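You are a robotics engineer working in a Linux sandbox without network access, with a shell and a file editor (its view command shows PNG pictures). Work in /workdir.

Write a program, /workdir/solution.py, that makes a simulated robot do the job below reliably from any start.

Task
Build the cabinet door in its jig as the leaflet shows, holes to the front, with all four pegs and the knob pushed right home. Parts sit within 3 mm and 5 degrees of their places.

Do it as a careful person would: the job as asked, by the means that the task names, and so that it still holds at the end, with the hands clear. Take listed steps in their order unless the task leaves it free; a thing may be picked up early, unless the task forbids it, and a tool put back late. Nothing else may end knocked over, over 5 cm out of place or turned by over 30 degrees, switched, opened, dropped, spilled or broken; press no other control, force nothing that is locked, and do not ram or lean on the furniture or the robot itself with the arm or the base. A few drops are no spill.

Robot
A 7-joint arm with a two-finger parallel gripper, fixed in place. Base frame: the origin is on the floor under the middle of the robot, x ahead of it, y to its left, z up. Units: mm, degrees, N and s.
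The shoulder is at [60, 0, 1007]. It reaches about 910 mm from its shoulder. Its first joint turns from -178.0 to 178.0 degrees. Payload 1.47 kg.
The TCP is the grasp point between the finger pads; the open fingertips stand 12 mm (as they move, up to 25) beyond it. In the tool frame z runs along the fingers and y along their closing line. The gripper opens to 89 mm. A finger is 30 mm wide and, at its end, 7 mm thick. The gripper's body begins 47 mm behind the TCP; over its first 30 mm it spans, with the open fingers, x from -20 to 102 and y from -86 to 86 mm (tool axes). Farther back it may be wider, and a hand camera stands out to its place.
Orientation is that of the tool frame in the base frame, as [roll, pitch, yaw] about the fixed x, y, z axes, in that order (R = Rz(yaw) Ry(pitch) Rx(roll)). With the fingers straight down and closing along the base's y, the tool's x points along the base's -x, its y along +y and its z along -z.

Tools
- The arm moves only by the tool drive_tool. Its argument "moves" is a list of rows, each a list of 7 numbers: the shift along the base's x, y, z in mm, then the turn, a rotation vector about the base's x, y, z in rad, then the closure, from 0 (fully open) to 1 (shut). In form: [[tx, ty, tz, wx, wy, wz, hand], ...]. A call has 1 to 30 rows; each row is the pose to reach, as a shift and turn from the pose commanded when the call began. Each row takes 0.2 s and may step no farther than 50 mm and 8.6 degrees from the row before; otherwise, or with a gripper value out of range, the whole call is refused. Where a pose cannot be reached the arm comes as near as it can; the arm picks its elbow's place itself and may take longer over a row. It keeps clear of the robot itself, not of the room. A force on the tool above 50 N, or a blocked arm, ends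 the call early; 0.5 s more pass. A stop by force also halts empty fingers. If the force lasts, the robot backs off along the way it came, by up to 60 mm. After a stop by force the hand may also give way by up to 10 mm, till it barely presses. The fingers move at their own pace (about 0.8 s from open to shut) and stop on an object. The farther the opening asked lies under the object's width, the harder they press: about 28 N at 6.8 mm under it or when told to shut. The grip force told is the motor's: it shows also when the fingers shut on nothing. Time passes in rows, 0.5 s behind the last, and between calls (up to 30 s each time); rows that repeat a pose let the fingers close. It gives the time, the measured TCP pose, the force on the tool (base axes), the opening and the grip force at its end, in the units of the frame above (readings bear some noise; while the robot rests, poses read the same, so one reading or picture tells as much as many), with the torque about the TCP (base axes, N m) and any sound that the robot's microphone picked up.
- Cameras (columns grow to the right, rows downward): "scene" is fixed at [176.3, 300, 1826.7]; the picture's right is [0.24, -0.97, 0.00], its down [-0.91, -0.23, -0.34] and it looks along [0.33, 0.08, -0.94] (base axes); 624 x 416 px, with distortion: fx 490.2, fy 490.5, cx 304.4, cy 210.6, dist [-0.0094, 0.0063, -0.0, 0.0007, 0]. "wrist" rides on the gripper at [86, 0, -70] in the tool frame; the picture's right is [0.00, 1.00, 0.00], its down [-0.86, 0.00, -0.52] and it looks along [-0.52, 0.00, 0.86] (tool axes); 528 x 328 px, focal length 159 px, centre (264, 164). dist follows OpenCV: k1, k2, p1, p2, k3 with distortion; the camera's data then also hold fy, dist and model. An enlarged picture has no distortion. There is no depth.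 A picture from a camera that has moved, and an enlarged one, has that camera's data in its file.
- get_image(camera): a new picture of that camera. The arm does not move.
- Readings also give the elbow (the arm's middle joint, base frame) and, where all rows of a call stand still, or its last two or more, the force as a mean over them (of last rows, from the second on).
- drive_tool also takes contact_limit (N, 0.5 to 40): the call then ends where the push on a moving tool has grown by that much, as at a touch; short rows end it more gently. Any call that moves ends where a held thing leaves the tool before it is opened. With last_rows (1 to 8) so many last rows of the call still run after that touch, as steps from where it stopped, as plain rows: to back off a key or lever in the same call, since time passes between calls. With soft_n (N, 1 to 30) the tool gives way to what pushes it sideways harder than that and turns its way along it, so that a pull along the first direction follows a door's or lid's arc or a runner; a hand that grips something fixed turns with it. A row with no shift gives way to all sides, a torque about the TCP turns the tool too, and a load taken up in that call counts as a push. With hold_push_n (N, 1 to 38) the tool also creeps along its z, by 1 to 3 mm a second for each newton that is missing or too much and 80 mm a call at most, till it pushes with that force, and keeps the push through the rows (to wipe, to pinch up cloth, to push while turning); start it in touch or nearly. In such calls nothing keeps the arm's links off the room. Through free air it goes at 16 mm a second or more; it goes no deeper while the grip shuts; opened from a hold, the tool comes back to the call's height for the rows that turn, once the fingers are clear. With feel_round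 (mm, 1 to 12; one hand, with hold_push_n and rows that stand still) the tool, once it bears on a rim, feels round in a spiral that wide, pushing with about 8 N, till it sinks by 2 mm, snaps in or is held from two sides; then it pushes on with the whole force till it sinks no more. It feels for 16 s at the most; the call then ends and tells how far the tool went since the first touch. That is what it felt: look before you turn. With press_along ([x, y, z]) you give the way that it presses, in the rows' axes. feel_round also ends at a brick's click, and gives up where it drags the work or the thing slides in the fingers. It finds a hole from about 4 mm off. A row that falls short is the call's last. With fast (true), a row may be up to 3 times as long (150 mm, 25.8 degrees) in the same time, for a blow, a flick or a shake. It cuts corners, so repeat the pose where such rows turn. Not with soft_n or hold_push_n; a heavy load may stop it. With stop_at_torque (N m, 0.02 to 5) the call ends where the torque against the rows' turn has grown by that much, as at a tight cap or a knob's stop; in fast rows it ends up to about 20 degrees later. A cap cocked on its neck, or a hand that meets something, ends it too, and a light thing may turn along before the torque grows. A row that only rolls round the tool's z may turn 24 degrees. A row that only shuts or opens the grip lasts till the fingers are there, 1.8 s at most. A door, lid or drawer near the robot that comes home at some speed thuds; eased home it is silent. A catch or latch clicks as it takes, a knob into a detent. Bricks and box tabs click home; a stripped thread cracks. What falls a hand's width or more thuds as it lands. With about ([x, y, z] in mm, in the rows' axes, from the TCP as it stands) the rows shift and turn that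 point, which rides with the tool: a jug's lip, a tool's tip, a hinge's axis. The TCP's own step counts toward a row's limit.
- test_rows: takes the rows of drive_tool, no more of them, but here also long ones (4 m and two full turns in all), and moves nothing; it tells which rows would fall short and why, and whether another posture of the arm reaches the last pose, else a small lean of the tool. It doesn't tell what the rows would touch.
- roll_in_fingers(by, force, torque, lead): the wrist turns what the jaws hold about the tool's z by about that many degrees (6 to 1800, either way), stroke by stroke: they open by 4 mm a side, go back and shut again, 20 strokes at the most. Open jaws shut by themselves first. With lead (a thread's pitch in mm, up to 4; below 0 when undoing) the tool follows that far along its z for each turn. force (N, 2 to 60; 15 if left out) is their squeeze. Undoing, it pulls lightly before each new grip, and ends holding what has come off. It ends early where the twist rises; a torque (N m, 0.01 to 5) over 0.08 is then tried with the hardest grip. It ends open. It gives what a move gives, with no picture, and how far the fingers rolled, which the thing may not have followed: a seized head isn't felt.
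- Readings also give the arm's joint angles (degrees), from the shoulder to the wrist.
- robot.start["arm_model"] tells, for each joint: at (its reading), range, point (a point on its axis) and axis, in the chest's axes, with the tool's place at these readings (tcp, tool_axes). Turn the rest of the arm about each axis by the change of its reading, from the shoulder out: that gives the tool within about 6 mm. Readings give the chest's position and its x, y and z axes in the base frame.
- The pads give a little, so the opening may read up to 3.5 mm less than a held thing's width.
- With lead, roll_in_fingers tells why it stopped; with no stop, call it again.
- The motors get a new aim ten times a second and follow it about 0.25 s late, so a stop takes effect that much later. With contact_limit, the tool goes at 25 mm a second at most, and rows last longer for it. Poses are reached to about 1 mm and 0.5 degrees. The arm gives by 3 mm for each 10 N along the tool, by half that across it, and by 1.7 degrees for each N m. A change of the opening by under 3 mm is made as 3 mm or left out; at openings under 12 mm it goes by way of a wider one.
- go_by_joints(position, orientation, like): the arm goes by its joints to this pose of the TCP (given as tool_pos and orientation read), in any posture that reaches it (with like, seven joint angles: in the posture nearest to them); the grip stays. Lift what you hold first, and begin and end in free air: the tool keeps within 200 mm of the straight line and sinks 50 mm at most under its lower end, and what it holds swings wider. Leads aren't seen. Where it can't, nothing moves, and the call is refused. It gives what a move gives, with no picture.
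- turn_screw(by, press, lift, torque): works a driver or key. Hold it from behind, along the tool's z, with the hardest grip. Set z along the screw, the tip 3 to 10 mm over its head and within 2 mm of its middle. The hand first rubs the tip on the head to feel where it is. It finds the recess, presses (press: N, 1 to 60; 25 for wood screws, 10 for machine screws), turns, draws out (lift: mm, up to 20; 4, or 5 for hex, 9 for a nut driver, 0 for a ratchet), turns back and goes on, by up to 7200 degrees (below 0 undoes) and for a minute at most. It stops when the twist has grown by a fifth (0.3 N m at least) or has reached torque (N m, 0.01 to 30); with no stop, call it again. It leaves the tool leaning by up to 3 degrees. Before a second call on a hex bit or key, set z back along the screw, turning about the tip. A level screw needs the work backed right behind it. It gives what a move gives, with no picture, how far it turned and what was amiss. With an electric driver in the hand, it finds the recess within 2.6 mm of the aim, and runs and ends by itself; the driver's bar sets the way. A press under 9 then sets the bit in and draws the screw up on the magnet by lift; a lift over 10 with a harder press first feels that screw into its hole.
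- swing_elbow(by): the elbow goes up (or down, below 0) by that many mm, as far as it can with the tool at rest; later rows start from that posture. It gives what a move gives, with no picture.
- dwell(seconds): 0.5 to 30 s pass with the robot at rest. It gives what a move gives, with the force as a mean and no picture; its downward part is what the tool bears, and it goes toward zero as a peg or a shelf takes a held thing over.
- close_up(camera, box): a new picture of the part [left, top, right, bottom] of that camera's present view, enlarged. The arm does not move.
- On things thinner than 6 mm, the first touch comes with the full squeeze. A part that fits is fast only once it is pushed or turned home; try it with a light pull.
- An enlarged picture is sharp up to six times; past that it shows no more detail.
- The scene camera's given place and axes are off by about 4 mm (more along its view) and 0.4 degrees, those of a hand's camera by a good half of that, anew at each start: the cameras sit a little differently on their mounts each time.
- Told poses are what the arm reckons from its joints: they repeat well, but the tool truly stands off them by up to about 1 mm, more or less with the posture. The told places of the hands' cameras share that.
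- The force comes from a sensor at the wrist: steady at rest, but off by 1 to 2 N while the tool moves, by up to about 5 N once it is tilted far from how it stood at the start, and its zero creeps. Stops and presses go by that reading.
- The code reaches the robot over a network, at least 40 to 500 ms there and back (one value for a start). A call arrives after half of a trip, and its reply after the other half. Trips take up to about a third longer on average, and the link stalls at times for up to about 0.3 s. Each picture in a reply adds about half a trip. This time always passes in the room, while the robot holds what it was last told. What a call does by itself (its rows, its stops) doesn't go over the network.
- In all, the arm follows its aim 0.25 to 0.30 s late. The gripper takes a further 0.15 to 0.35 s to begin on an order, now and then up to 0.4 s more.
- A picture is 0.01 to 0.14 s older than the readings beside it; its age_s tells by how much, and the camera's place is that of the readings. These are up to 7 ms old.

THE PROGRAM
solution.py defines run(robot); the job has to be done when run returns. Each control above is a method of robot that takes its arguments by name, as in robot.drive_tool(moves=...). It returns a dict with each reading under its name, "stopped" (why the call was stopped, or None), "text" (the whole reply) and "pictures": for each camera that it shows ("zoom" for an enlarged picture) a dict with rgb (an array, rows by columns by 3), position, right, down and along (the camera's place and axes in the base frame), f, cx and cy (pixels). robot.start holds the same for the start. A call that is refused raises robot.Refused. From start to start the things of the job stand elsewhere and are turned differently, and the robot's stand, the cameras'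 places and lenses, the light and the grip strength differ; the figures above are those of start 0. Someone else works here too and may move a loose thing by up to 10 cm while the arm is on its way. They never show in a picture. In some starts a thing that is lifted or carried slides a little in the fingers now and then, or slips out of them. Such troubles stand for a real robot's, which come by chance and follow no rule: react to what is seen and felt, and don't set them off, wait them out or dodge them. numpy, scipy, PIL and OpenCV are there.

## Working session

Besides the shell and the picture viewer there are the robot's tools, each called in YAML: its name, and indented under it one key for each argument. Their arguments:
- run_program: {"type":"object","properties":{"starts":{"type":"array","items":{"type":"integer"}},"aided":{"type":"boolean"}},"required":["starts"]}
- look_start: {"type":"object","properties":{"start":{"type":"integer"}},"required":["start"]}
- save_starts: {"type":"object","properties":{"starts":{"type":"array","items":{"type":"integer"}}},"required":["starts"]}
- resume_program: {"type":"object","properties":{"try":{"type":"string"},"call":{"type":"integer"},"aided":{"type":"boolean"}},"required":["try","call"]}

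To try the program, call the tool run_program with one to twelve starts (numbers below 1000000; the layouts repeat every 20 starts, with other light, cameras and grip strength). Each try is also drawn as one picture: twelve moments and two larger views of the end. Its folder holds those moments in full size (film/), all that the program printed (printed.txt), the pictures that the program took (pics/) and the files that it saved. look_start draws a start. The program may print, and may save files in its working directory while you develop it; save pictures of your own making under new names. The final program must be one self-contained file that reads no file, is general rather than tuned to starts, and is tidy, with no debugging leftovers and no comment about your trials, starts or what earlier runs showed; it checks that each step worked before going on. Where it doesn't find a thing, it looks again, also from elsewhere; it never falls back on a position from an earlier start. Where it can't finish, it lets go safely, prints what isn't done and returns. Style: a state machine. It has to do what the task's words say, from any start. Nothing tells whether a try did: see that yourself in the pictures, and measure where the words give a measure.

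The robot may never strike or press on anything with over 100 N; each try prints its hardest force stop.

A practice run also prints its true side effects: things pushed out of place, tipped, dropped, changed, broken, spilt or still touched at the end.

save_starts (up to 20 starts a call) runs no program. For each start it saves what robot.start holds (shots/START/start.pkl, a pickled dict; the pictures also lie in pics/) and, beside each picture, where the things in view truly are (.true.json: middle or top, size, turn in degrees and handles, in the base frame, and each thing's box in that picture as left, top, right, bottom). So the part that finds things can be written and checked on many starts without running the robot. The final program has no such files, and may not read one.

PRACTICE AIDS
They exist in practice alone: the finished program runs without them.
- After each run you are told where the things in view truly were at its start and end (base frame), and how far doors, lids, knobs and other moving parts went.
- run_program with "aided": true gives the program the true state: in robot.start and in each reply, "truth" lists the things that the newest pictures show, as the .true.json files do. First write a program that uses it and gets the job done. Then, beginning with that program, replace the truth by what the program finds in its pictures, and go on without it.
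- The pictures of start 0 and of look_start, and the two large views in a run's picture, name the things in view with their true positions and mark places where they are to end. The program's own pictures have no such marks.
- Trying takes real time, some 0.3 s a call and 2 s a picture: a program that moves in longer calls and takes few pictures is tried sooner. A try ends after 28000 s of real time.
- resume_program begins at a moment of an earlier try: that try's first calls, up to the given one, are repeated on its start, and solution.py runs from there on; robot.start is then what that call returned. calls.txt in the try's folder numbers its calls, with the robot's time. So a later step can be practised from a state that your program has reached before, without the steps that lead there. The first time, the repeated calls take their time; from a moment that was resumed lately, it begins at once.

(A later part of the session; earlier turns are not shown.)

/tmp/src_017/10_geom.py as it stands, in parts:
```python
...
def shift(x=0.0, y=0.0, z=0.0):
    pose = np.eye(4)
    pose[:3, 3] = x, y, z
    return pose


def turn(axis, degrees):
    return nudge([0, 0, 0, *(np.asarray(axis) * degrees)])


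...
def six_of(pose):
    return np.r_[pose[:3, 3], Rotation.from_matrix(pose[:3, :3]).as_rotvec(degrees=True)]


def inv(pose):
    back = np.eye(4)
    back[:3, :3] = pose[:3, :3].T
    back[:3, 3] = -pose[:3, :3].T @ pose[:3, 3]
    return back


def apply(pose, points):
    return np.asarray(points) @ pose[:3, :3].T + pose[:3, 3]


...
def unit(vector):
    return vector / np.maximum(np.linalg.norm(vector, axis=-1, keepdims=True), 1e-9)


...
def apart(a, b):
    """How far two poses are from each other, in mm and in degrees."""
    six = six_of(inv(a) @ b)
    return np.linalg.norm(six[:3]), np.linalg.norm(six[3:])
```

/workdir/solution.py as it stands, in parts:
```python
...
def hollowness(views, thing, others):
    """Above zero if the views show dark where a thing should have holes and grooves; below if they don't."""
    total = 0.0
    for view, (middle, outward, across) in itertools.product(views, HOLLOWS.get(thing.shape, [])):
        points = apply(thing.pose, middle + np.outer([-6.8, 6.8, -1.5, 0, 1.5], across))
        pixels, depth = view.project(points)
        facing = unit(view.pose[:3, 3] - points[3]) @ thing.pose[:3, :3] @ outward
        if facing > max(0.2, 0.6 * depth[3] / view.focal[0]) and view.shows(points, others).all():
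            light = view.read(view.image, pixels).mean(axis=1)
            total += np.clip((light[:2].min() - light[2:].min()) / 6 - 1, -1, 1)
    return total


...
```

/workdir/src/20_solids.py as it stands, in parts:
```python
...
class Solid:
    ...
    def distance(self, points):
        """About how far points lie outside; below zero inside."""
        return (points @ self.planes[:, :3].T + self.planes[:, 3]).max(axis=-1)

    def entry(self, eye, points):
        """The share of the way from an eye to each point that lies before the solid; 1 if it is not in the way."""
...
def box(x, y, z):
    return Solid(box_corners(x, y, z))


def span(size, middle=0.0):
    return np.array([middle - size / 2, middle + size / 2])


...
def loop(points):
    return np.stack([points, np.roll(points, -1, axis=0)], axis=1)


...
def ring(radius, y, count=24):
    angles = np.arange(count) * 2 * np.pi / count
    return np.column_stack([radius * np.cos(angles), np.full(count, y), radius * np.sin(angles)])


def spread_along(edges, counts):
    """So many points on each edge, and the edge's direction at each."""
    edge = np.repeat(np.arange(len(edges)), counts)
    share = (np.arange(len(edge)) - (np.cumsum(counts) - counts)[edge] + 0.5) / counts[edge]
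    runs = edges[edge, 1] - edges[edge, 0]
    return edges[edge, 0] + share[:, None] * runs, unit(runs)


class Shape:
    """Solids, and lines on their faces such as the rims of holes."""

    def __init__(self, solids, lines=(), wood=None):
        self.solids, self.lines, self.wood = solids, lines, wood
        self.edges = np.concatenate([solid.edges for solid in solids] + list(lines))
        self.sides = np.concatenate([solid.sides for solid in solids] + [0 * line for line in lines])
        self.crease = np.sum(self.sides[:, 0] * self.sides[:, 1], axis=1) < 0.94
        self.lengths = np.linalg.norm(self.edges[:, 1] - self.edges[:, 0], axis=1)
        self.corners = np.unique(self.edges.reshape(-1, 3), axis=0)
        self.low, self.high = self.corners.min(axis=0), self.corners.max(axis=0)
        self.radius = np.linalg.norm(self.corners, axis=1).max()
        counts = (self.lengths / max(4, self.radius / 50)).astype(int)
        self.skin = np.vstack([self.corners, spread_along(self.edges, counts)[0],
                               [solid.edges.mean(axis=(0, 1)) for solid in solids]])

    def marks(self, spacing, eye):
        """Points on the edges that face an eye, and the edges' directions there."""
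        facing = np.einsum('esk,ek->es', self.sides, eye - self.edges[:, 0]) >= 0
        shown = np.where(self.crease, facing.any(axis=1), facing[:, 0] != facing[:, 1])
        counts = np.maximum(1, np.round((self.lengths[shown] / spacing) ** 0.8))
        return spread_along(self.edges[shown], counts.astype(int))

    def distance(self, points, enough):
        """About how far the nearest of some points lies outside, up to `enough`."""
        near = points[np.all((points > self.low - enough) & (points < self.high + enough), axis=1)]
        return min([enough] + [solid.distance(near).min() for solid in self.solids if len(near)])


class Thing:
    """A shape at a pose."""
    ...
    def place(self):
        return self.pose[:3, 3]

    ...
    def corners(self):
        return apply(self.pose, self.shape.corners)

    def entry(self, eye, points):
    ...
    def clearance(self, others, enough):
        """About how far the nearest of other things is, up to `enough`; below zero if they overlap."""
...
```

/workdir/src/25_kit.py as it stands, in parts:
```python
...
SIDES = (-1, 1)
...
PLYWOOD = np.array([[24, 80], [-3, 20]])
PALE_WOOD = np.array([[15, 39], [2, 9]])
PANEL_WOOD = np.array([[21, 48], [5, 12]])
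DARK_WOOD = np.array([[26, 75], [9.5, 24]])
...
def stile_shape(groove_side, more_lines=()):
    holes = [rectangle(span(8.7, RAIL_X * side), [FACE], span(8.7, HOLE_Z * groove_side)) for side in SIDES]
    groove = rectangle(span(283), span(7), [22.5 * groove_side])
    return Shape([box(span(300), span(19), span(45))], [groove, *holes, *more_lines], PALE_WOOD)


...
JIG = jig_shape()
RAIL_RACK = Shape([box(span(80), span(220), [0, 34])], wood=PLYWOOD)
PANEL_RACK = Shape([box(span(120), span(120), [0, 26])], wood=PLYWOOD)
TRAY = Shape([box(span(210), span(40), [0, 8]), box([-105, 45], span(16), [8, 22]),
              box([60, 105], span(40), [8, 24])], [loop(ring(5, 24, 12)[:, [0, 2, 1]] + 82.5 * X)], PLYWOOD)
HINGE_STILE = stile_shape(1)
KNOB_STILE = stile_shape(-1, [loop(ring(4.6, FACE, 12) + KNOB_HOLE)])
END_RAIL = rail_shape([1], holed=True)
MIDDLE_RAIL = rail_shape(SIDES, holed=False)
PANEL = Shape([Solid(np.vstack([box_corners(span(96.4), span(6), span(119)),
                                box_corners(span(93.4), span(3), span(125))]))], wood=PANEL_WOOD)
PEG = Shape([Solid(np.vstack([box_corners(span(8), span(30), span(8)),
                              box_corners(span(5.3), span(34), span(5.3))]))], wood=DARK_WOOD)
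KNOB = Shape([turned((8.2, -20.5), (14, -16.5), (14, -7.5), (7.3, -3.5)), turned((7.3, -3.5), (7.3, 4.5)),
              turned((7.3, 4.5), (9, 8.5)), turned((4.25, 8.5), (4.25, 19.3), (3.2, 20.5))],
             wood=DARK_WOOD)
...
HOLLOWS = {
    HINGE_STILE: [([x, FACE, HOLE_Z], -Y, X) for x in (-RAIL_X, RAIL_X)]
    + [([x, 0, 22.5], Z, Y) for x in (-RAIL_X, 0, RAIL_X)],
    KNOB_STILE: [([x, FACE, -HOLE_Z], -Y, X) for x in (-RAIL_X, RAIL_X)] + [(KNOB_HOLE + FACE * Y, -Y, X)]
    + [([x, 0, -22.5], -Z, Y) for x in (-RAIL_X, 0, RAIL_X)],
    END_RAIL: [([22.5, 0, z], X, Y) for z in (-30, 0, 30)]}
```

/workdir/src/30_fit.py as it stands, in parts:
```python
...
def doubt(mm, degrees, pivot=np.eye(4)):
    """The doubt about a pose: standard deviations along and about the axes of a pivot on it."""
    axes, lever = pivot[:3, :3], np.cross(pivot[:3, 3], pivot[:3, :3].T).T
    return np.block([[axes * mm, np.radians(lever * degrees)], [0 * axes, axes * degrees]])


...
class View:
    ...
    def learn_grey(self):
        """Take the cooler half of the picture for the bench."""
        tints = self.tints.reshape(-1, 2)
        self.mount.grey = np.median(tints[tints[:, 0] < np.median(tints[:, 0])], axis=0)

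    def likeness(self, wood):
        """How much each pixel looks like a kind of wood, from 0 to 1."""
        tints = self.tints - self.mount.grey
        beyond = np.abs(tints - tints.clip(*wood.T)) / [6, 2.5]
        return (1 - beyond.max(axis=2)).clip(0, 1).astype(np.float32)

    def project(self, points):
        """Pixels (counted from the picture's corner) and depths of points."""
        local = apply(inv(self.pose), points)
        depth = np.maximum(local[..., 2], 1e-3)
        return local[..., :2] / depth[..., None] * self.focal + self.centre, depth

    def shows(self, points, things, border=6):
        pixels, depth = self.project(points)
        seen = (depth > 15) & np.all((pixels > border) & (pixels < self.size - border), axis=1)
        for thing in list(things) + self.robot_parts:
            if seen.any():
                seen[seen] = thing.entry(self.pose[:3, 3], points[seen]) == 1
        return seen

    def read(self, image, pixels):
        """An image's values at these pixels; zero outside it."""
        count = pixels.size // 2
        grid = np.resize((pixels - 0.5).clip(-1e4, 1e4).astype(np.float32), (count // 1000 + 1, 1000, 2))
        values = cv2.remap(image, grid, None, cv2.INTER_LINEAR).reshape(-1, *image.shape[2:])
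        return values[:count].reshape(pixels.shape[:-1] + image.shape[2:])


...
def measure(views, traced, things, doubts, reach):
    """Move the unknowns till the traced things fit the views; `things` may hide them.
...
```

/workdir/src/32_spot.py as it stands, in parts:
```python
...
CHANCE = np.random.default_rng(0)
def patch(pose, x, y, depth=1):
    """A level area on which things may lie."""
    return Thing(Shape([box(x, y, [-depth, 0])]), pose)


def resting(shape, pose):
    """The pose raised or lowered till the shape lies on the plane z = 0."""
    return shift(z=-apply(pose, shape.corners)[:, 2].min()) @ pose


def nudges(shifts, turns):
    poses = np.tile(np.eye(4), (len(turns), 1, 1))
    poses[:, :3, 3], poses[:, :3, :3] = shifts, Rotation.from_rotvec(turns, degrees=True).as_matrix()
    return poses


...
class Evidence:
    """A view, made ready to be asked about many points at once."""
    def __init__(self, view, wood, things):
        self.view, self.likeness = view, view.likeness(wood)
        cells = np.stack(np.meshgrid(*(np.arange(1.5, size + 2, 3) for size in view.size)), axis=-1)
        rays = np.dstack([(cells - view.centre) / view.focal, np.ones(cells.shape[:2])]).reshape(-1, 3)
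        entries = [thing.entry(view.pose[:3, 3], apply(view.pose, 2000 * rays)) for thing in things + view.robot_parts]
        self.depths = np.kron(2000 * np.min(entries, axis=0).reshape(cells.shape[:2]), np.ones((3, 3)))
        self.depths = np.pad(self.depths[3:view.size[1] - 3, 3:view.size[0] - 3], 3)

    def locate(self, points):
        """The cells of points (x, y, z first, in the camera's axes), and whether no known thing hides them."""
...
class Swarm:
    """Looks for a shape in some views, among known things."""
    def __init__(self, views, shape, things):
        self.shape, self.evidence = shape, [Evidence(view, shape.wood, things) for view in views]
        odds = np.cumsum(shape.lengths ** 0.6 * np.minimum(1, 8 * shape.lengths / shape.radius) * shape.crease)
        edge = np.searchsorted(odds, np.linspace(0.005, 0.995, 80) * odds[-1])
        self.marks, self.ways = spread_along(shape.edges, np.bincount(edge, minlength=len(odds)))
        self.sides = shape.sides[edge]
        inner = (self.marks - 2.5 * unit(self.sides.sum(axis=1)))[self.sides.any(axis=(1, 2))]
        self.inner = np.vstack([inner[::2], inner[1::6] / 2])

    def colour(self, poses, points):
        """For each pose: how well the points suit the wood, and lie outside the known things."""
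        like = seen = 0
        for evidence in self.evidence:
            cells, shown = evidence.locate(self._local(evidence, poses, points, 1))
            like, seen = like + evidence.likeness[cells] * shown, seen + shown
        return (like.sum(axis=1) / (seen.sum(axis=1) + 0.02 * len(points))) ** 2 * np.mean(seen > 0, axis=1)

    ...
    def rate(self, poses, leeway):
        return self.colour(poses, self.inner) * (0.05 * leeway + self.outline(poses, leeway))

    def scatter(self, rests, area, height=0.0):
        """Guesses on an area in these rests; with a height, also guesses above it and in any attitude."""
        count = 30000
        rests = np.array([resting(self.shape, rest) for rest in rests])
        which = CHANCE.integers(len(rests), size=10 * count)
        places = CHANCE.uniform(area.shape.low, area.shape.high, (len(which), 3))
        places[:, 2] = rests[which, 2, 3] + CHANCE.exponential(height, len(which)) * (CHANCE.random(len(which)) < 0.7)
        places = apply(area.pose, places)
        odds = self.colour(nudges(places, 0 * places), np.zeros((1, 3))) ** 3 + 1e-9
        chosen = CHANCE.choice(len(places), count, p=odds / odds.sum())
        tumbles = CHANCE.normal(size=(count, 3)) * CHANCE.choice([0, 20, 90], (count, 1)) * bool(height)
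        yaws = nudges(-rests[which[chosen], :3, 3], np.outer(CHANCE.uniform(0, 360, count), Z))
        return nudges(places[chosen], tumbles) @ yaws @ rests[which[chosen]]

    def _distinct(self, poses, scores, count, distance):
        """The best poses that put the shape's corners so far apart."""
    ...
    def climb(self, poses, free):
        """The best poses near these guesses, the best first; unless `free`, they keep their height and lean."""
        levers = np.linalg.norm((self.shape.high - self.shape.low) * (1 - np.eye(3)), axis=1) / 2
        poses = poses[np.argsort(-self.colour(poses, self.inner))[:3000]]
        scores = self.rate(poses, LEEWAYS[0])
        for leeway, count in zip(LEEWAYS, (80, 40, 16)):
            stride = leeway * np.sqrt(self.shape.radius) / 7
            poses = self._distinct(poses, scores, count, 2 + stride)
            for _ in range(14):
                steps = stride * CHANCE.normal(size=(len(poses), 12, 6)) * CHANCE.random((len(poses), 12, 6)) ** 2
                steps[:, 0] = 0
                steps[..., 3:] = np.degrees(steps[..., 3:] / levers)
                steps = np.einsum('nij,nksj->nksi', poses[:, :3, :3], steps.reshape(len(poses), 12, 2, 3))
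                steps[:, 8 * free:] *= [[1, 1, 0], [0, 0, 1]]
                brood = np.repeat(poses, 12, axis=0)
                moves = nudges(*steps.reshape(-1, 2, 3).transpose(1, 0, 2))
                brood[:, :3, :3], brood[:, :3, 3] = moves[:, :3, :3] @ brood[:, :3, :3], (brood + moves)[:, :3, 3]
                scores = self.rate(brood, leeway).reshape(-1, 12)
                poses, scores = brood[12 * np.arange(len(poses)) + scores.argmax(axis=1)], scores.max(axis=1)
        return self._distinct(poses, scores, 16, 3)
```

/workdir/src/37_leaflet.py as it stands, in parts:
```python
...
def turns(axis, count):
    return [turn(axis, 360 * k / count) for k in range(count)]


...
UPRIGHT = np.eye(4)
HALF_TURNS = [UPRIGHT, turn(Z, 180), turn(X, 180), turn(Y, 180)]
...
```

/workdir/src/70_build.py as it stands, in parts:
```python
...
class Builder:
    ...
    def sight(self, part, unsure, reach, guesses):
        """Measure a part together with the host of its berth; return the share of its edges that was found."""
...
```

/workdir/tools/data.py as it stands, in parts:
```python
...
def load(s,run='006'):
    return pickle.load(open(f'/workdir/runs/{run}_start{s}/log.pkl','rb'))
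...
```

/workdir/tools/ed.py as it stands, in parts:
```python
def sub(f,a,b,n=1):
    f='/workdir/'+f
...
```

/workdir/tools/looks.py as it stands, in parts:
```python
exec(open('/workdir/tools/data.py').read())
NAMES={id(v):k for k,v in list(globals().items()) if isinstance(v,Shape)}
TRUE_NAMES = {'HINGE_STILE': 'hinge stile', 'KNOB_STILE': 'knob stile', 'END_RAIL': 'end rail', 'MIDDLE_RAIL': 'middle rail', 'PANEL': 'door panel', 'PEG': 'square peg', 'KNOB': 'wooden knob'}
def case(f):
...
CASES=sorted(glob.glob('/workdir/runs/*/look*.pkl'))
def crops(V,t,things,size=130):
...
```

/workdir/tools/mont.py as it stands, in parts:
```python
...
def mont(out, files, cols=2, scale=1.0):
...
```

View /tmp/a.png

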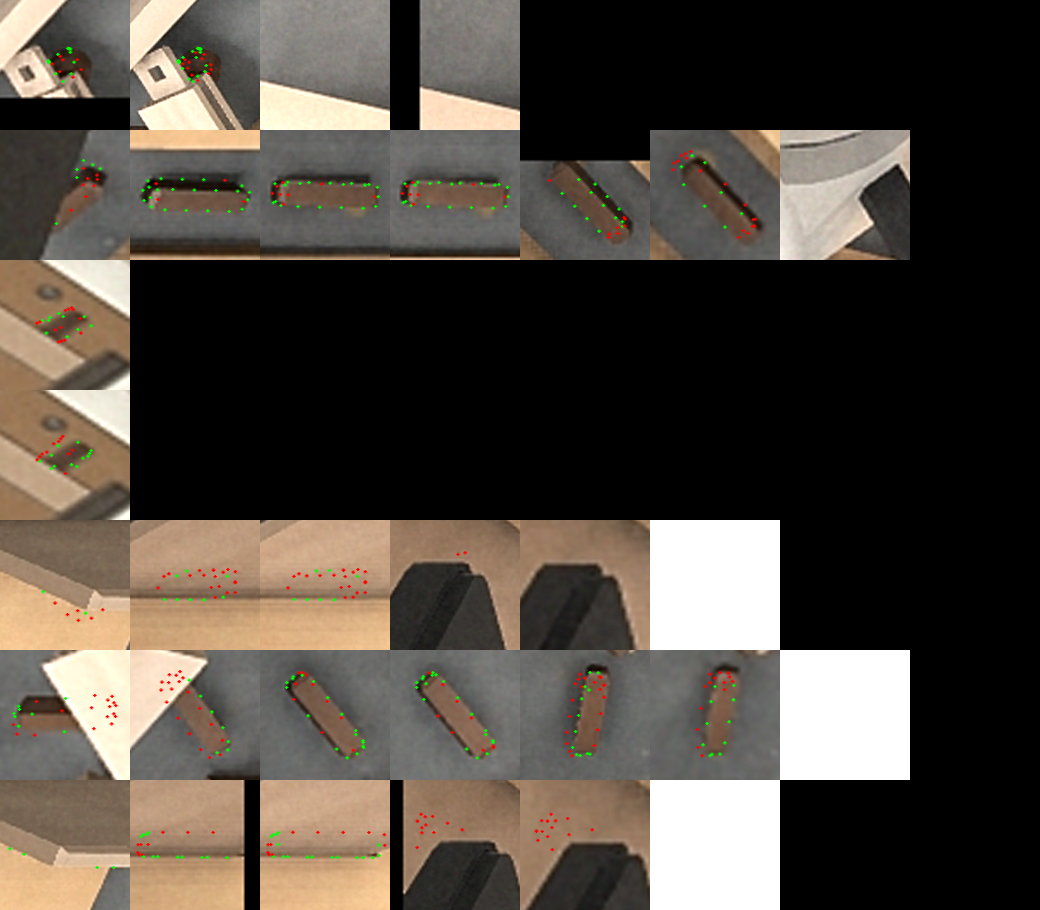

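```bash
cd /workdir && cat > /tmp/p.py <<'EOF'
import sys; sys.path.insert(0,'/workdir/tools')
from ed import sub
f='src/20_solids.py'
sub(f,'''    """Solids, and lines on their faces such as the rims of holes."""

    def __init__(self, solids, lines=(), wood=None):
        self.solids, self.lines, self.wood = solids, lines, wood
''','''    """Solids, lines on their faces such as the rims of holes, and pockets in which other things may sit."""

    def __init__(self, solids, lines=(), wood=None, pockets=()):
        self.solids, self.lines, self.wood, self.pockets = solids, lines, wood, pockets
''')
sub(f,'''        counts = (self.lengths / max(4, self.radius / 50)).astype(int)
        self.skin = np.vstack([self.corners, spread_along(self.edges, counts)[0],
                               [solid.edges.mean(axis=(0, 1)) for solid in solids]])
''','''        self.levers = np.radians(np.linalg.norm((self.high - self.low) * (1 - np.eye(3)), axis=1) / 2)  # mm a degree
        counts = (self.lengths / max(4, self.radius / 50)).astype(int)
        self.skin = np.vstack([self.corners, spread_along(self.edges, counts)[0],
                               *(solid.edges.mean(axis=(0, 1)) for solid in solids if not pockets)])
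''')
sub(f,'''        return min([enough] + [solid.distance(near).min() for solid in self.solids if len(near)])
''','''        if not len(near):
            return enough
        distances = np.min([solid.distance(near) for solid in self.solids], axis=0)
        for pocket in self.pockets:
            distances = np.maximum(distances, -pocket.distance(near).clip(0))
        return min(enough, distances.min())
''')
f='src/25_kit.py'
sub(f,'''    return Shape([box(span(300), span(19), span(45))], [groove, *holes, *more_lines], PALE_WOOD)''','''    return Shape([box(span(300), span(19), span(45))], [groove, *holes, *more_lines], PALE_WOOD)''')
sub(f,'''RAIL_RACK = Shape([box(span(80), span(220), [0, 34])], wood=PLYWOOD)
PANEL_RACK = Shape([box(span(120), span(120), [0, 26])], wood=PLYWOOD)
TRAY = Shape([box(span(210), span(40), [0, 8]), box([-105, 45], span(16), [8, 22]),
              box([60, 105], span(40), [8, 24])], [loop(ring(5, 24, 12)[:, [0, 2, 1]] + 82.5 * X)], PLYWOOD)
''','''RAIL_RACK = Shape([box(span(80), span(220), [0, 34])], [], PLYWOOD,
                  [box(span(29), span(8, y), [5, 40]) for y in (-80, 0, 80)])
PANEL_RACK = Shape([box(span(120), span(120), [0, 26])], [], PLYWOOD,
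                   [box(span(99), span(8, y), [5, 40]) for y in (-35, 35)])
TRAY = Shape([box(span(210), span(40), [0, 8]), box([-105, 45], span(16), [8, 22]), box([60, 105], span(40), [8, 24])],
             [loop(ring(5, 24, 12)[:, [0, 2, 1]] + 82.5 * X)], PLYWOOD, [box(span(10, 82.5), span(10), [10, 30])])
''')
sub(f,'''    END_RAIL: [([22.5, 0, z], X, Y) for z in (-30, 0, 30)]}
''','''    END_RAIL: [([22.5, 0, z], X, Y) for z in (-30, 0, 30)],
    MIDDLE_RAIL: [([22.5 * side, 0, z], X * side, Y) for z in (-30, 0, 30) for side in SIDES]}
TWINS = {HINGE_STILE: KNOB_STILE, KNOB_STILE: HINGE_STILE, END_RAIL: MIDDLE_RAIL, MIDDLE_RAIL: END_RAIL}
''')
f='src/32_spot.py'
sub(f,'''        self.shape, self.evidence = shape, [Evidence(view, shape.wood, things) for view in views]
''','''        self.views, self.shape, self.things = views, shape, things
        self.evidence = [Evidence(view, shape.wood, things) for view in views]
''')
sub(f,'''        """For each pose: how well the points suit the wood, and lie outside the known things."""''','''        """For each pose: how well the points suit the wood, and the share of them that is in sight."""''')
sub(f,'''        return (like.sum(axis=1) / (seen.sum(axis=1) + 0.02 * len(points))) ** 2 * np.mean(seen > 0, axis=1)''','''        return np.array([(like.sum(axis=1) / (seen.sum(axis=1) + 0.02)) ** 2, np.mean(seen > 0, axis=1)])''')
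sub(f,'return self.colour(poses, self.inner) * (0.05','return self.colour(poses, self.inner).prod(axis=0) * (0.05')
sub(f,'np.zeros((1, 3))) ** 3','np.zeros((1, 3)))[0] ** 3')
sub(f,'''        levers = np.linalg.norm((self.shape.high - self.shape.low) * (1 - np.eye(3)), axis=1) / 2
        poses = poses[np.argsort(-self.colour(poses, self.inner))[:3000]]''','''        poses = poses[np.argsort(-self.colour(poses, self.inner).prod(axis=0))[:3000]]''')
sub(f,'steps[..., 3:] = np.degrees(steps[..., 3:] / levers)','steps[..., 3:] /= self.shape.levers')
sub(f,'''        return self._distinct(poses, scores, 16, 3)
''','''        return list(self._distinct(poses, scores, 12, 3))

    def examine(self, pose, level):
        """Measure the shape near a pose, at which it may be known to lie level; return (rating, thing)."""
        thing = Thing(self.shape, pose)
        unsure = doubt(2, 2 / self.shape.levers)
        if level:
            unsure = doubt([2.5, 2.5, 0.7], np.array([50, 50, 200]) / self.shape.radius, inv(turned_like(pose)))
        support = measure(self.views, [thing], self.things, {thing: unsure}, 5).support
        borne = -3.5 < thing.clearance(self.things, 4) < 4
        return borne * support * self.colour(thing.pose[None], self.inner)[0, 0], thing


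''')
sub('src/10_geom.py','''def apply(pose''','''def turned_like(pose):
    return shift(*-pose[:3, 3]) @ pose


def apply(pose''')
EOF
python3 /tmp/p.py; cat > src/60_bench.py <<'EOF'
# ---------------------------------------------------------------------------
# What is known about the bench
# ---------------------------------------------------------------------------

SEEN = 0.3      # the rating from which on a thing counts as seen


def first(entry):
    return entry[0]


def find_level(views, shape, area, things):
    """The fixture of a shape that stands on an area, or None."""
    swarm = Swarm(views, shape, [area, *things])
    poses = swarm.climb(swarm.scatter([UPRIGHT], area), free=False)
    rating, thing = max((swarm.examine(pose @ yaw, level=True) for pose in poses[:4] for yaw in turns(Z, 2)), key=first)
    return thing if rating > SEEN else None


def hollowness(views, thing, others):
    """Above zero if the views show dark where a thing should have holes and grooves; below if they don't."""
    total = 0.0
    for view, (middle, outward, across) in itertools.product(views, HOLLOWS[thing.shape]):
        points = apply(thing.pose, middle + np.outer([-6.8, 6.8, -1.5, 0, 1.5], across))
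        pixels, depth = view.project(points)
        facing = unit(view.pose[:3, 3] - points[3]) @ thing.pose[:3, :3] @ outward
        if facing > max(0.2, 0.35 * depth[3] / view.focal[0]) and view.shows(points, others).all():
            light = view.read(view.image, pixels).mean(axis=1)
            total += np.clip((light[:2].min() - light[2:].min()) / 5 - 1, -1, 1)
    return total


class Bench:
    def __init__(self, jig, steps):
        self.jig, self.steps = jig, steps
        self.kinds = {step.kind.shape: step.kind for step in steps}
        self.top = patch(jig.pose, [-480, 680], [-215, 165])
        self.bounds = Thing(Shape([box(span(3000), [-230, 900], [-300, 0]),
                                   box(span(3000), [165, 900], [0, 270])]), jig.pose)
        self.fixtures = {JIG: jig}
        self.loose = []
        self.phantoms = []      # parts that were not there at a closer look

    @property
    def door(self):
        return [step.part for step in self.steps if step.part]

    def things(self, but=None):
        return [thing for thing in [*self.fixtures.values(), *self.door, *self.loose] if thing is not but]

    def obstacles(self, but=None):
        return [self.bounds] + self.things(but)

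    def stock(self, kind):
        return [part for part in self.loose if part.shape is kind.shape]

    def missing(self, kind):
        return sum(step.kind is kind and not step.part for step in self.steps) - len(self.stock(kind))

    def slots(self, shape):
        """The fixture that holds parts of a shape, and their seats on it."""
        if shape in (END_RAIL, MIDDLE_RAIL):
            return self.fixtures[RAIL_RACK], [shift(0, y, 89) for y in (-80, 80, 0)]
        if shape is PANEL:
            return self.fixtures[PANEL_RACK], [shift(0, y, 68.5) for y in (-35, 35)]
        if shape is PEG:
            return self.fixtures[TRAY], [shift(x, 0, 26) for x in range(-95, 40, 10)]
        return self.fixtures[TRAY], [shift(82.5, 0, 32.5) @ turn(X, -90)] if shape is KNOB else []

    def settled(self, part):
        """The pose in which a part lies level on what is right under it, or None."""
        kind, attitude, others = self.kinds[part.shape], turned_like(part.pose), self.obstacles(but=part)
        ups = [(attitude @ symmetry @ inv(rest))[:3, 2] for rest in kind.rests for symmetry in kind.symmetries]
        up = max(ups, key=lambda up: up[2])
        lean = np.degrees(np.arccos(min(up[2], 1)))
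        pose = shift(*part.place[:2]) @ resting(part.shape, turn(unit(np.cross(up, Z)), lean) @ attitude)
        levels = np.unique(np.round(4 * np.concatenate([fixture.corners[:, 2] for fixture in self.fixtures.values()])))
        for level in levels[np.abs(levels / 4 + pose[2, 3] - part.place[2]) < 6] / 4:
            if lean < 35 and abs(Thing(part.shape, shift(z=level - 3) @ pose).clearance(others, 0) + 3) < 0.4:
                return shift(z=level) @ pose
        return None

    # -- Bringing it up to date --

    def find_fixtures(self, views):
        """Find the racks and the tray, and bring the views in line with them; tell whether all are found."""
        new = [shape for shape in (RAIL_RACK, PANEL_RACK, TRAY) if shape not in self.fixtures]
        for shape in new:
            if fixture := find_level(views, shape, self.top, self.obstacles()):
                if shape is PANEL_RACK:     # it is square, and its slots run along the jig
                    fixture.pose = min((fixture.pose @ yaw for yaw in turns(Z, 4)),
                                       key=lambda pose: apart(pose, self.jig.pose)[1])
                self.fixtures[shape] = fixture
        doubts = {view.mount: doubt(0.7, 0.2) for view in views}
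        doubts.update({self.fixtures[shape]: doubt([2, 2, 0.3], [0, 0, 1]) for shape in new if shape in self.fixtures})
        measure(views, list(self.fixtures.values()), self.things(), doubts, 3)
        return len(self.fixtures) == 4

    def sightings(self, swarm, poses):
        """(rating, part) for what the views show near these poses, the clearest first."""
        found = []
        for pose in poses:
            rating, part = swarm.examine(pose, level=False)
            found.append((0.85 * rating, part))
            rack, seats = self.slots(swarm.shape)
            levels = [rack.pose @ seat @ symmetry for seat in seats for symmetry in HALF_TURNS]
            levels = [level for level in levels if np.all(np.less(apart(level, part.pose), [5, 3]))]
            level = levels[0] if levels else self.settled(part)
            if level is not None:
                found.append(swarm.examine(shift(*(part.pose - level)[:2, 3]) @ level, level=True))
        return sorted((entry for entry in found if entry[0] > SEEN), key=first, reverse=True)

    def right_way(self, views, shape, pose, others):
        """(score, pose) for the half turn in which a shape's holes and grooves suit the views best."""
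        return max(((hollowness(views, Thing(shape, pose @ flip), others)
                     + 0.1 * np.diag(inv(self.jig.pose) @ pose @ flip)[1:3].sum(), pose @ flip)
                    for flip in HALF_TURNS), key=first)

    def add(self, swarm, poses):
        """Add the missing parts that the views show near these poses."""
        found = []
        for rating, part in self.sightings(swarm, poses):
            if part.shape in TWINS:
                score, part.pose = self.right_way(swarm.views, part.shape, part.pose, swarm.things)
                rival = self.right_way(swarm.views, TWINS[part.shape], part.pose, swarm.things)[0]
                rating *= np.clip(1 + (score - rival) / 2, 0, 1) if self.missing(self.kinds[TWINS[part.shape]]) else 1
            disproved = sum(phantom.shape is part.shape and apart(phantom.pose, part.pose)[0] < 8
                            for phantom in self.phantoms)
            found.append((rating * 0.8 ** disproved, part))
        for rating, part in sorted(found, key=first, reverse=True):
            if rating > SEEN and self.missing(self.kinds[part.shape]) and part.clearance(self.loose, 0) > -2.5:
                self.loose.append(part)

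    def take_stock(self, views):
        """Find all loose parts anew: where they were, in their slots, or anywhere on the bench."""
        known = self.loose[:]
        for part in known:
            rating, seen = Swarm(views, part.shape, self.obstacles(but=part)).examine(part.pose, level=True)
            if rating < 1.4 * SEEN or part.doubtful:
                self.loose.remove(part)
        kinds = sorted(self.kinds.values(), key=lambda kind: -kind.shape.radius)
        for anywhere, kind in itertools.product((False, True, True), kinds):
            rack, seats = self.slots(kind.shape)
            if self.missing(kind) and (anywhere or seats):
                swarm = Swarm(views, kind.shape, self.obstacles())
                self.add(swarm, swarm.climb(swarm.scatter(kind.rests, self.top, 40), free=True) if anywhere
                         else [rack.pose @ seat for seat in seats])

    def confirm(self, views, part):
        """Measure a loose part anew; tell whether it is there."""
        swarm = Swarm(views, part.shape, self.obstacles(but=part))
        self.loose.remove(part)
        found = self.sightings(swarm, [part.pose])
        if not found or found[0][0] < 0.55:
            strays = CHANCE.normal(size=(2, 3000, 3)) * CHANCE.random((3000, 1))
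            guesses = part.pose @ nudges(12 * strays[0], 12 * strays[1] / part.shape.levers)
            found += [(0.9 * rating, seen) for rating, seen in self.sightings(swarm, swarm.climb(guesses, True)[:4])]
        self.loose.append(part)
        if found:
            part.pose = max(found, key=first)[1].pose
        else:
            self.phantoms.append(part)
        return bool(found)


EOF
python3 - <<'EOF'
import sys; sys.path.insert(0,'/workdir/tools')
from ed import sub
sub('src/60_bench.py','''        known = self.loose[:]
        for part in known:
            rating, seen = Swarm(views, part.shape, self.obstacles(but=part)).examine(part.pose, level=True)
            if rating < 1.4 * SEEN or part.doubtful:
''','''        for part in self.loose[:]:
            rating, seen = Swarm(views, part.shape, self.obstacles(but=part)).examine(part.pose, level=True)
            if rating < 1.4 * SEEN or np.abs(seen.corners - part.corners).max() > 3 or part in self.phantoms:
''')
sub('src/32_spot.py','''        self.view, self.likeness = view, view.likeness(wood)
        cells = np.stack(np.meshgrid(*(np.arange(1.5, size + 2, 3) for size in view.size)), axis=-1)
        rays = np.dstack([(cells - view.centre) / view.focal, np.ones(cells.shape[:2])]).reshape(-1, 3)
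        entries = [thing.entry(view.pose[:3, 3], apply(view.pose, 2000 * rays)) for thing in things + view.robot_parts]
        self.depths = np.kron(2000 * np.min(entries, axis=0).reshape(cells.shape[:2]), np.ones((3, 3)))
        self.depths = np.pad(self.depths[3:view.size[1] - 3, 3:view.size[0] - 3], 3)
''','''        self.view, self.likeness = view, view.likeness(wood)
        cells = np.stack(np.meshgrid(*(np.arange(1.5, size + 2, 3) for size in view.size)), axis=-1)
        rays = np.dstack([(cells - view.centre) / view.focal, np.ones(cells.shape[:2])]).reshape(-1, 3)
        ends = apply(view.pose, 2000 * rays)
        depths = 2000 * np.min([thing.entry(view.pose[:3, 3], ends) for thing in things + view.robot_parts], axis=0)
        depths = np.kron(depths.reshape(cells.shape[:2]), np.ones((3, 3)))
        self.depths = np.pad(depths[3:view.size[1] - 3, 3:view.size[0] - 3], 3)
''')
EOF
cat > tools/test_find.py <<'EOF'
exec(open('/workdir/tools/looks.py').read())
_ex=Swarm.examine
def ex(self,pose,level):
    r,t=_ex(self,pose,level); t.r=r; t.level=level; return r,t
Swarm.examine=ex
for f in [c for c in CASES if any(a in c for a in sys.argv[2:])]:
    b,V,T=case(f); J=b.jig.pose; V[-2].learn_grey(); t0=time.time()
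    st={}
    for v in V: v.mount=st.setdefault(tuple(v.told[:3,3].round(-1)),copy.copy(v.mount))
    if sys.argv[1]=='fresh': b.loose=[]; b.fixtures={JIG:b.jig}
    else: old=b.fixtures; b.fixtures={JIG:b.jig}; L,b.loose=b.loose,[]; b.find_fixtures(V); b.loose=L
    ok=b.find_fixtures(V); t1=time.time()
    if not ok: print(f,'NO FIXTURES',len(b.fixtures)); continue
    old=b.loose[:]; b.take_stock(V)
    def err(t): return min([999]+[np.linalg.norm(t.place-x['centre']) for x in T if x['name']==TRUE_NAMES[NAMES[id(t.shape)]]])
    miss=[x['name'] for x in T if x['name']!='leaflet' and x['centre'][2]>700 and min(np.linalg.norm(t.place-x['centre']) for t in b.things())>5]
    print(f[18:-4],'%.0f+%.0fs'%(t1-t0,time.time()-t1),' | '.join('%s %.2f%s %s%.0f'%(NAMES[id(t.shape)][:6],t.r,'' if t.level else '/','e' if err(t)<4 else 'ERR',err(t)) for t in b.loose if t not in old),'MISSED' if miss else '',*miss,flush=True)
EOF
export OMP_NUM_THREADS=1 OPENBLAS_NUM_THREADS=1; (python3 tools/test_find.py old start5/ start7/ start9/ start10/ > /tmp/o1 2>&1 & python3 tools/test_find.py old start11/ start13/ start15/ start16/ > /tmp/o2 2>&1; wait); cat /tmp/o1 /tmp/o2
```

```text
Still running in the background as job /tmp/bash_jobs.1000/f838bc5dfe90 (pid 5499).
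```

```bash
sleep 60; cat /tmp/o1 /tmp/o2
```

```text
start10/look1 16+23s KNOB 0.49 e1 | PEG 0.48 e2 | PEG 0.45/ ERR74 MISSED square peg
start10/look2 15+31s END_RA 0.59/ e2 | KNOB 0.48 e1 | PEG 0.46 e2 | PEG 0.39/ ERR78 MISSED square peg
start10/look3 16+36s END_RA 0.59/ e1 | PANEL 0.48/ e2 | KNOB 0.48 e1 | PEG 0.45 e2 | PEG 0.39/ ERR95 MISSED square peg
start5/look1 15+20s KNOB 0.57 e1 | PEG 0.60 e3 | PEG 0.59 e2 
start5/look2 15+26s END_RA 0.67/ e1 | KNOB 0.42 e1 | PEG 0.63 e3 | PEG 0.55 e2 
start5/look3 16+36s PEG 0.44/ e4 | PEG 0.34 ERR5 | PANEL 0.57 e3 MISSED end rail square peg square peg wooden knob
start7/look1 15+25s PEG 0.51 e1 | PEG 0.50 e1 
start7/look2 15+33s END_RA 0.58/ e1 | PEG 0.49 e1 | PEG 0.45 e1 
start7/look3 16+38s KNOB_S 0.65 e1 | END_RA 0.59 e1 | PEG 0.47 e1 | PEG 0.45/ ERR111 MISSED square peg
start9/look1 16+16s KNOB 0.43 e2 | PEG 0.55 e1 | PEG 0.51 e1 
start9/look2 16+24s KNOB_S 0.71 e1 | KNOB 0.41 e2 | PEG 0.59 e1 | PEG 0.53 e1 
start11/look1 16+20s PEG 0.56/ e2 
start11/look2 15+21s KNOB 0.33 e2 | PEG 0.54/ e2 | PEG 0.40 e3 | PEG 0.37 e1 MISSED square peg
start11/look3 16+29s HINGE_ 0.73 e1 | KNOB 0.35 e2 | PEG 0.47 e0 | PEG 0.53/ e2 | PEG 0.43/ ERR342 MISSED square peg
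start11/look4 16+37s HINGE_ 0.73 e1 | KNOB_S 0.69 e1 | KNOB 0.36 e2 | PEG 0.54/ e2 | PEG 0.45 e0 | PEG 0.40 e3 MISSED square peg
start13/look1 16+28s END_RA 0.31 e1 | MIDDLE 0.33 e1 | KNOB 0.42/ e0 | PEG 0.60 e2 | PEG 0.51 e1 
start13/look2 15+26s END_RA 0.36 e1 | MIDDLE 0.32 e1 | KNOB 0.41/ e0 | PEG 0.63 e2 | PEG 0.55 e1 | PEG 0.52 e1 
start13/look3 16+41s END_RA 0.33 e1 | HINGE_ 0.48 e1 | KNOB 0.43/ e0 | PEG 0.63 e2 | PEG 0.53 e1 | PEG 0.52 e1 MISSED middle rail
start13/look4 16+37s END_RA 0.35 ERR79 | MIDDLE 0.32 ERR80 | HINGE_ 0.30 e1 | PANEL 0.46/ e1 | KNOB 0.43/ e0 | PEG 0.63 e2 | PEG 0.52 e2 | PEG 0.43/ ERR352 MISSED square peg
start15/look1 17+27s END_RA 0.36 e2 | MIDDLE 0.33 e2 | KNOB 0.43 e2 | PEG 0.51 e2 | PEG 0.43/ ERR66 
start15/look2 16+35s MIDDLE 0.36 e2 | HINGE_ 0.60 e2 | KNOB 0.41 e2 | PEG 0.50 e2 | PEG 0.47 ERR111 
start15/look3 16+49s END_RA 0.39 e2 | PANEL 0.45 e2 | HINGE_ 0.60 e2 | MIDDLE 0.41 e2 | KNOB 0.43 e2 | PEG 0.46 e2 MISSED door panel
start16/look1 17+29s KNOB 0.55 ERR999 | PEG 0.63 ERR999 | PEG 0.44 ERR999 
start16/look2 15+36s HINGE_ 0.70 e2 | KNOB 0.37 e1 | PEG 0.62 e1 | PEG 0.55 e2 
```

```bash
cd /workdir; cat /tmp/o2 | tail -1; cat >> tools/looks.py <<'EOF'
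import os
def ready(f):
    b,V,T=case(f); V[-2].learn_grey(); V[5].learn_grey(); st={}
    for v in V: v.mount=st.setdefault(tuple(v.told[:3,3].round(-1)),copy.copy(v.mount))
    c=f.replace('look','reg')
    if not os.path.exists(c):
        b.fixtures={JIG:b.jig}; L,b.loose=b.loose,[]; b.find_fixtures(V); b.loose=L; b.find_fixtures(V)
        pickle.dump(([t.pose for t in b.fixtures.values()],[v.mount.pose for v in V]),open(c,'wb'))
    P,M=pickle.load(open(c,'rb'))
    for t,p in zip(b.fixtures.values(),P): t.pose=p
    for v,m in zip(V,M): v.mount.pose=m
    return b,V,T
def err(t,T): return min([999]+[np.linalg.norm(t.place-x['centre']) for x in T if x['name']==TRUE_NAMES[NAMES[id(t.shape)]]])
_ex=Swarm.examine
def ex(self,pose,level):
    r,t=_ex(self,pose,level); t.r=r; t.level=level; t.c=self.colour(t.pose[None],self.inner)[0,0]; return r,t
Swarm.examine=ex
EOF
cat > /tmp/t.py <<'EOF'
exec(open('/workdir/tools/looks.py').read())
ims=[]; L=[]
for f in ['10/look1','7/look3','13/look4','15/look1','11/look3']:
    b,V,T=ready(f'/workdir/runs/018_start{f}.pkl'); J=b.jig.pose; old=b.loose[:]; b.take_stock(V)
    for t in b.loose:
        if t.shape is PEG and err(t,T)>5:
            print(f,'false',six_of(inv(J)@t.pose),t.r,t.c); c=crops(V,t,b.things()); ims+=(c+[c[0]*0]*8)[:8]
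    for x in T:
        if x['name']=='square peg' and min(np.linalg.norm(t.place-x['centre']) for t in b.things())>5:
            t=Thing(PEG,shift(*x['centre'])@turn(Z,x['yaw'])); print(f,'missed',apply(inv(J),x['centre']),x['tilt']); c=crops(V,t,b.things()); ims+=(c+[np.zeros((130,130,3),np.uint8)]*8)[:8]
    if f[:2] in('13','15'):
        for k in (0,2): L+=[V[k].rgb[...,::-1],(255*np.dstack([V[k].likeness(w) for w in (PALE_WOOD,PANEL_WOOD,DARK_WOOD)])).astype(np.uint8)]
mont('/tmp/a.png',ims,16,0.9); mont('/tmp/b.png',L,4,0.8)
EOF
python3 /tmp/t.py
```

```text
start16/look2 15+36s HINGE_ 0.70 e2 | KNOB 0.37 e1 | PEG 0.62 e1 | PEG 0.55 e2 
10/look1 false [ 276.67  -37.62   49.8  -124.68 -123.17   -8.09] 0.4429455675766849 0.947339877267674
10/look1 missed [ 39.83 -90.88   4.06] 90
7/look3 false [265.67 -37.26  42.4    2.68   4.89 -88.82] 0.36607423668920896 0.9142522341019831
7/look3 missed [121.87 -72.52   4.72] 90
13/look4 missed [ 120.5  -160.13    4.89] 90
15/look1 missed [-410.39 -409.95 -736.98] 90
11/look3 false [266.42 -38.88  61.2    8.69  -4.78  88.86] 0.37456451442695726 0.999200479744128
11/look3 missed [-116.11  -67.4     3.91] 90
```

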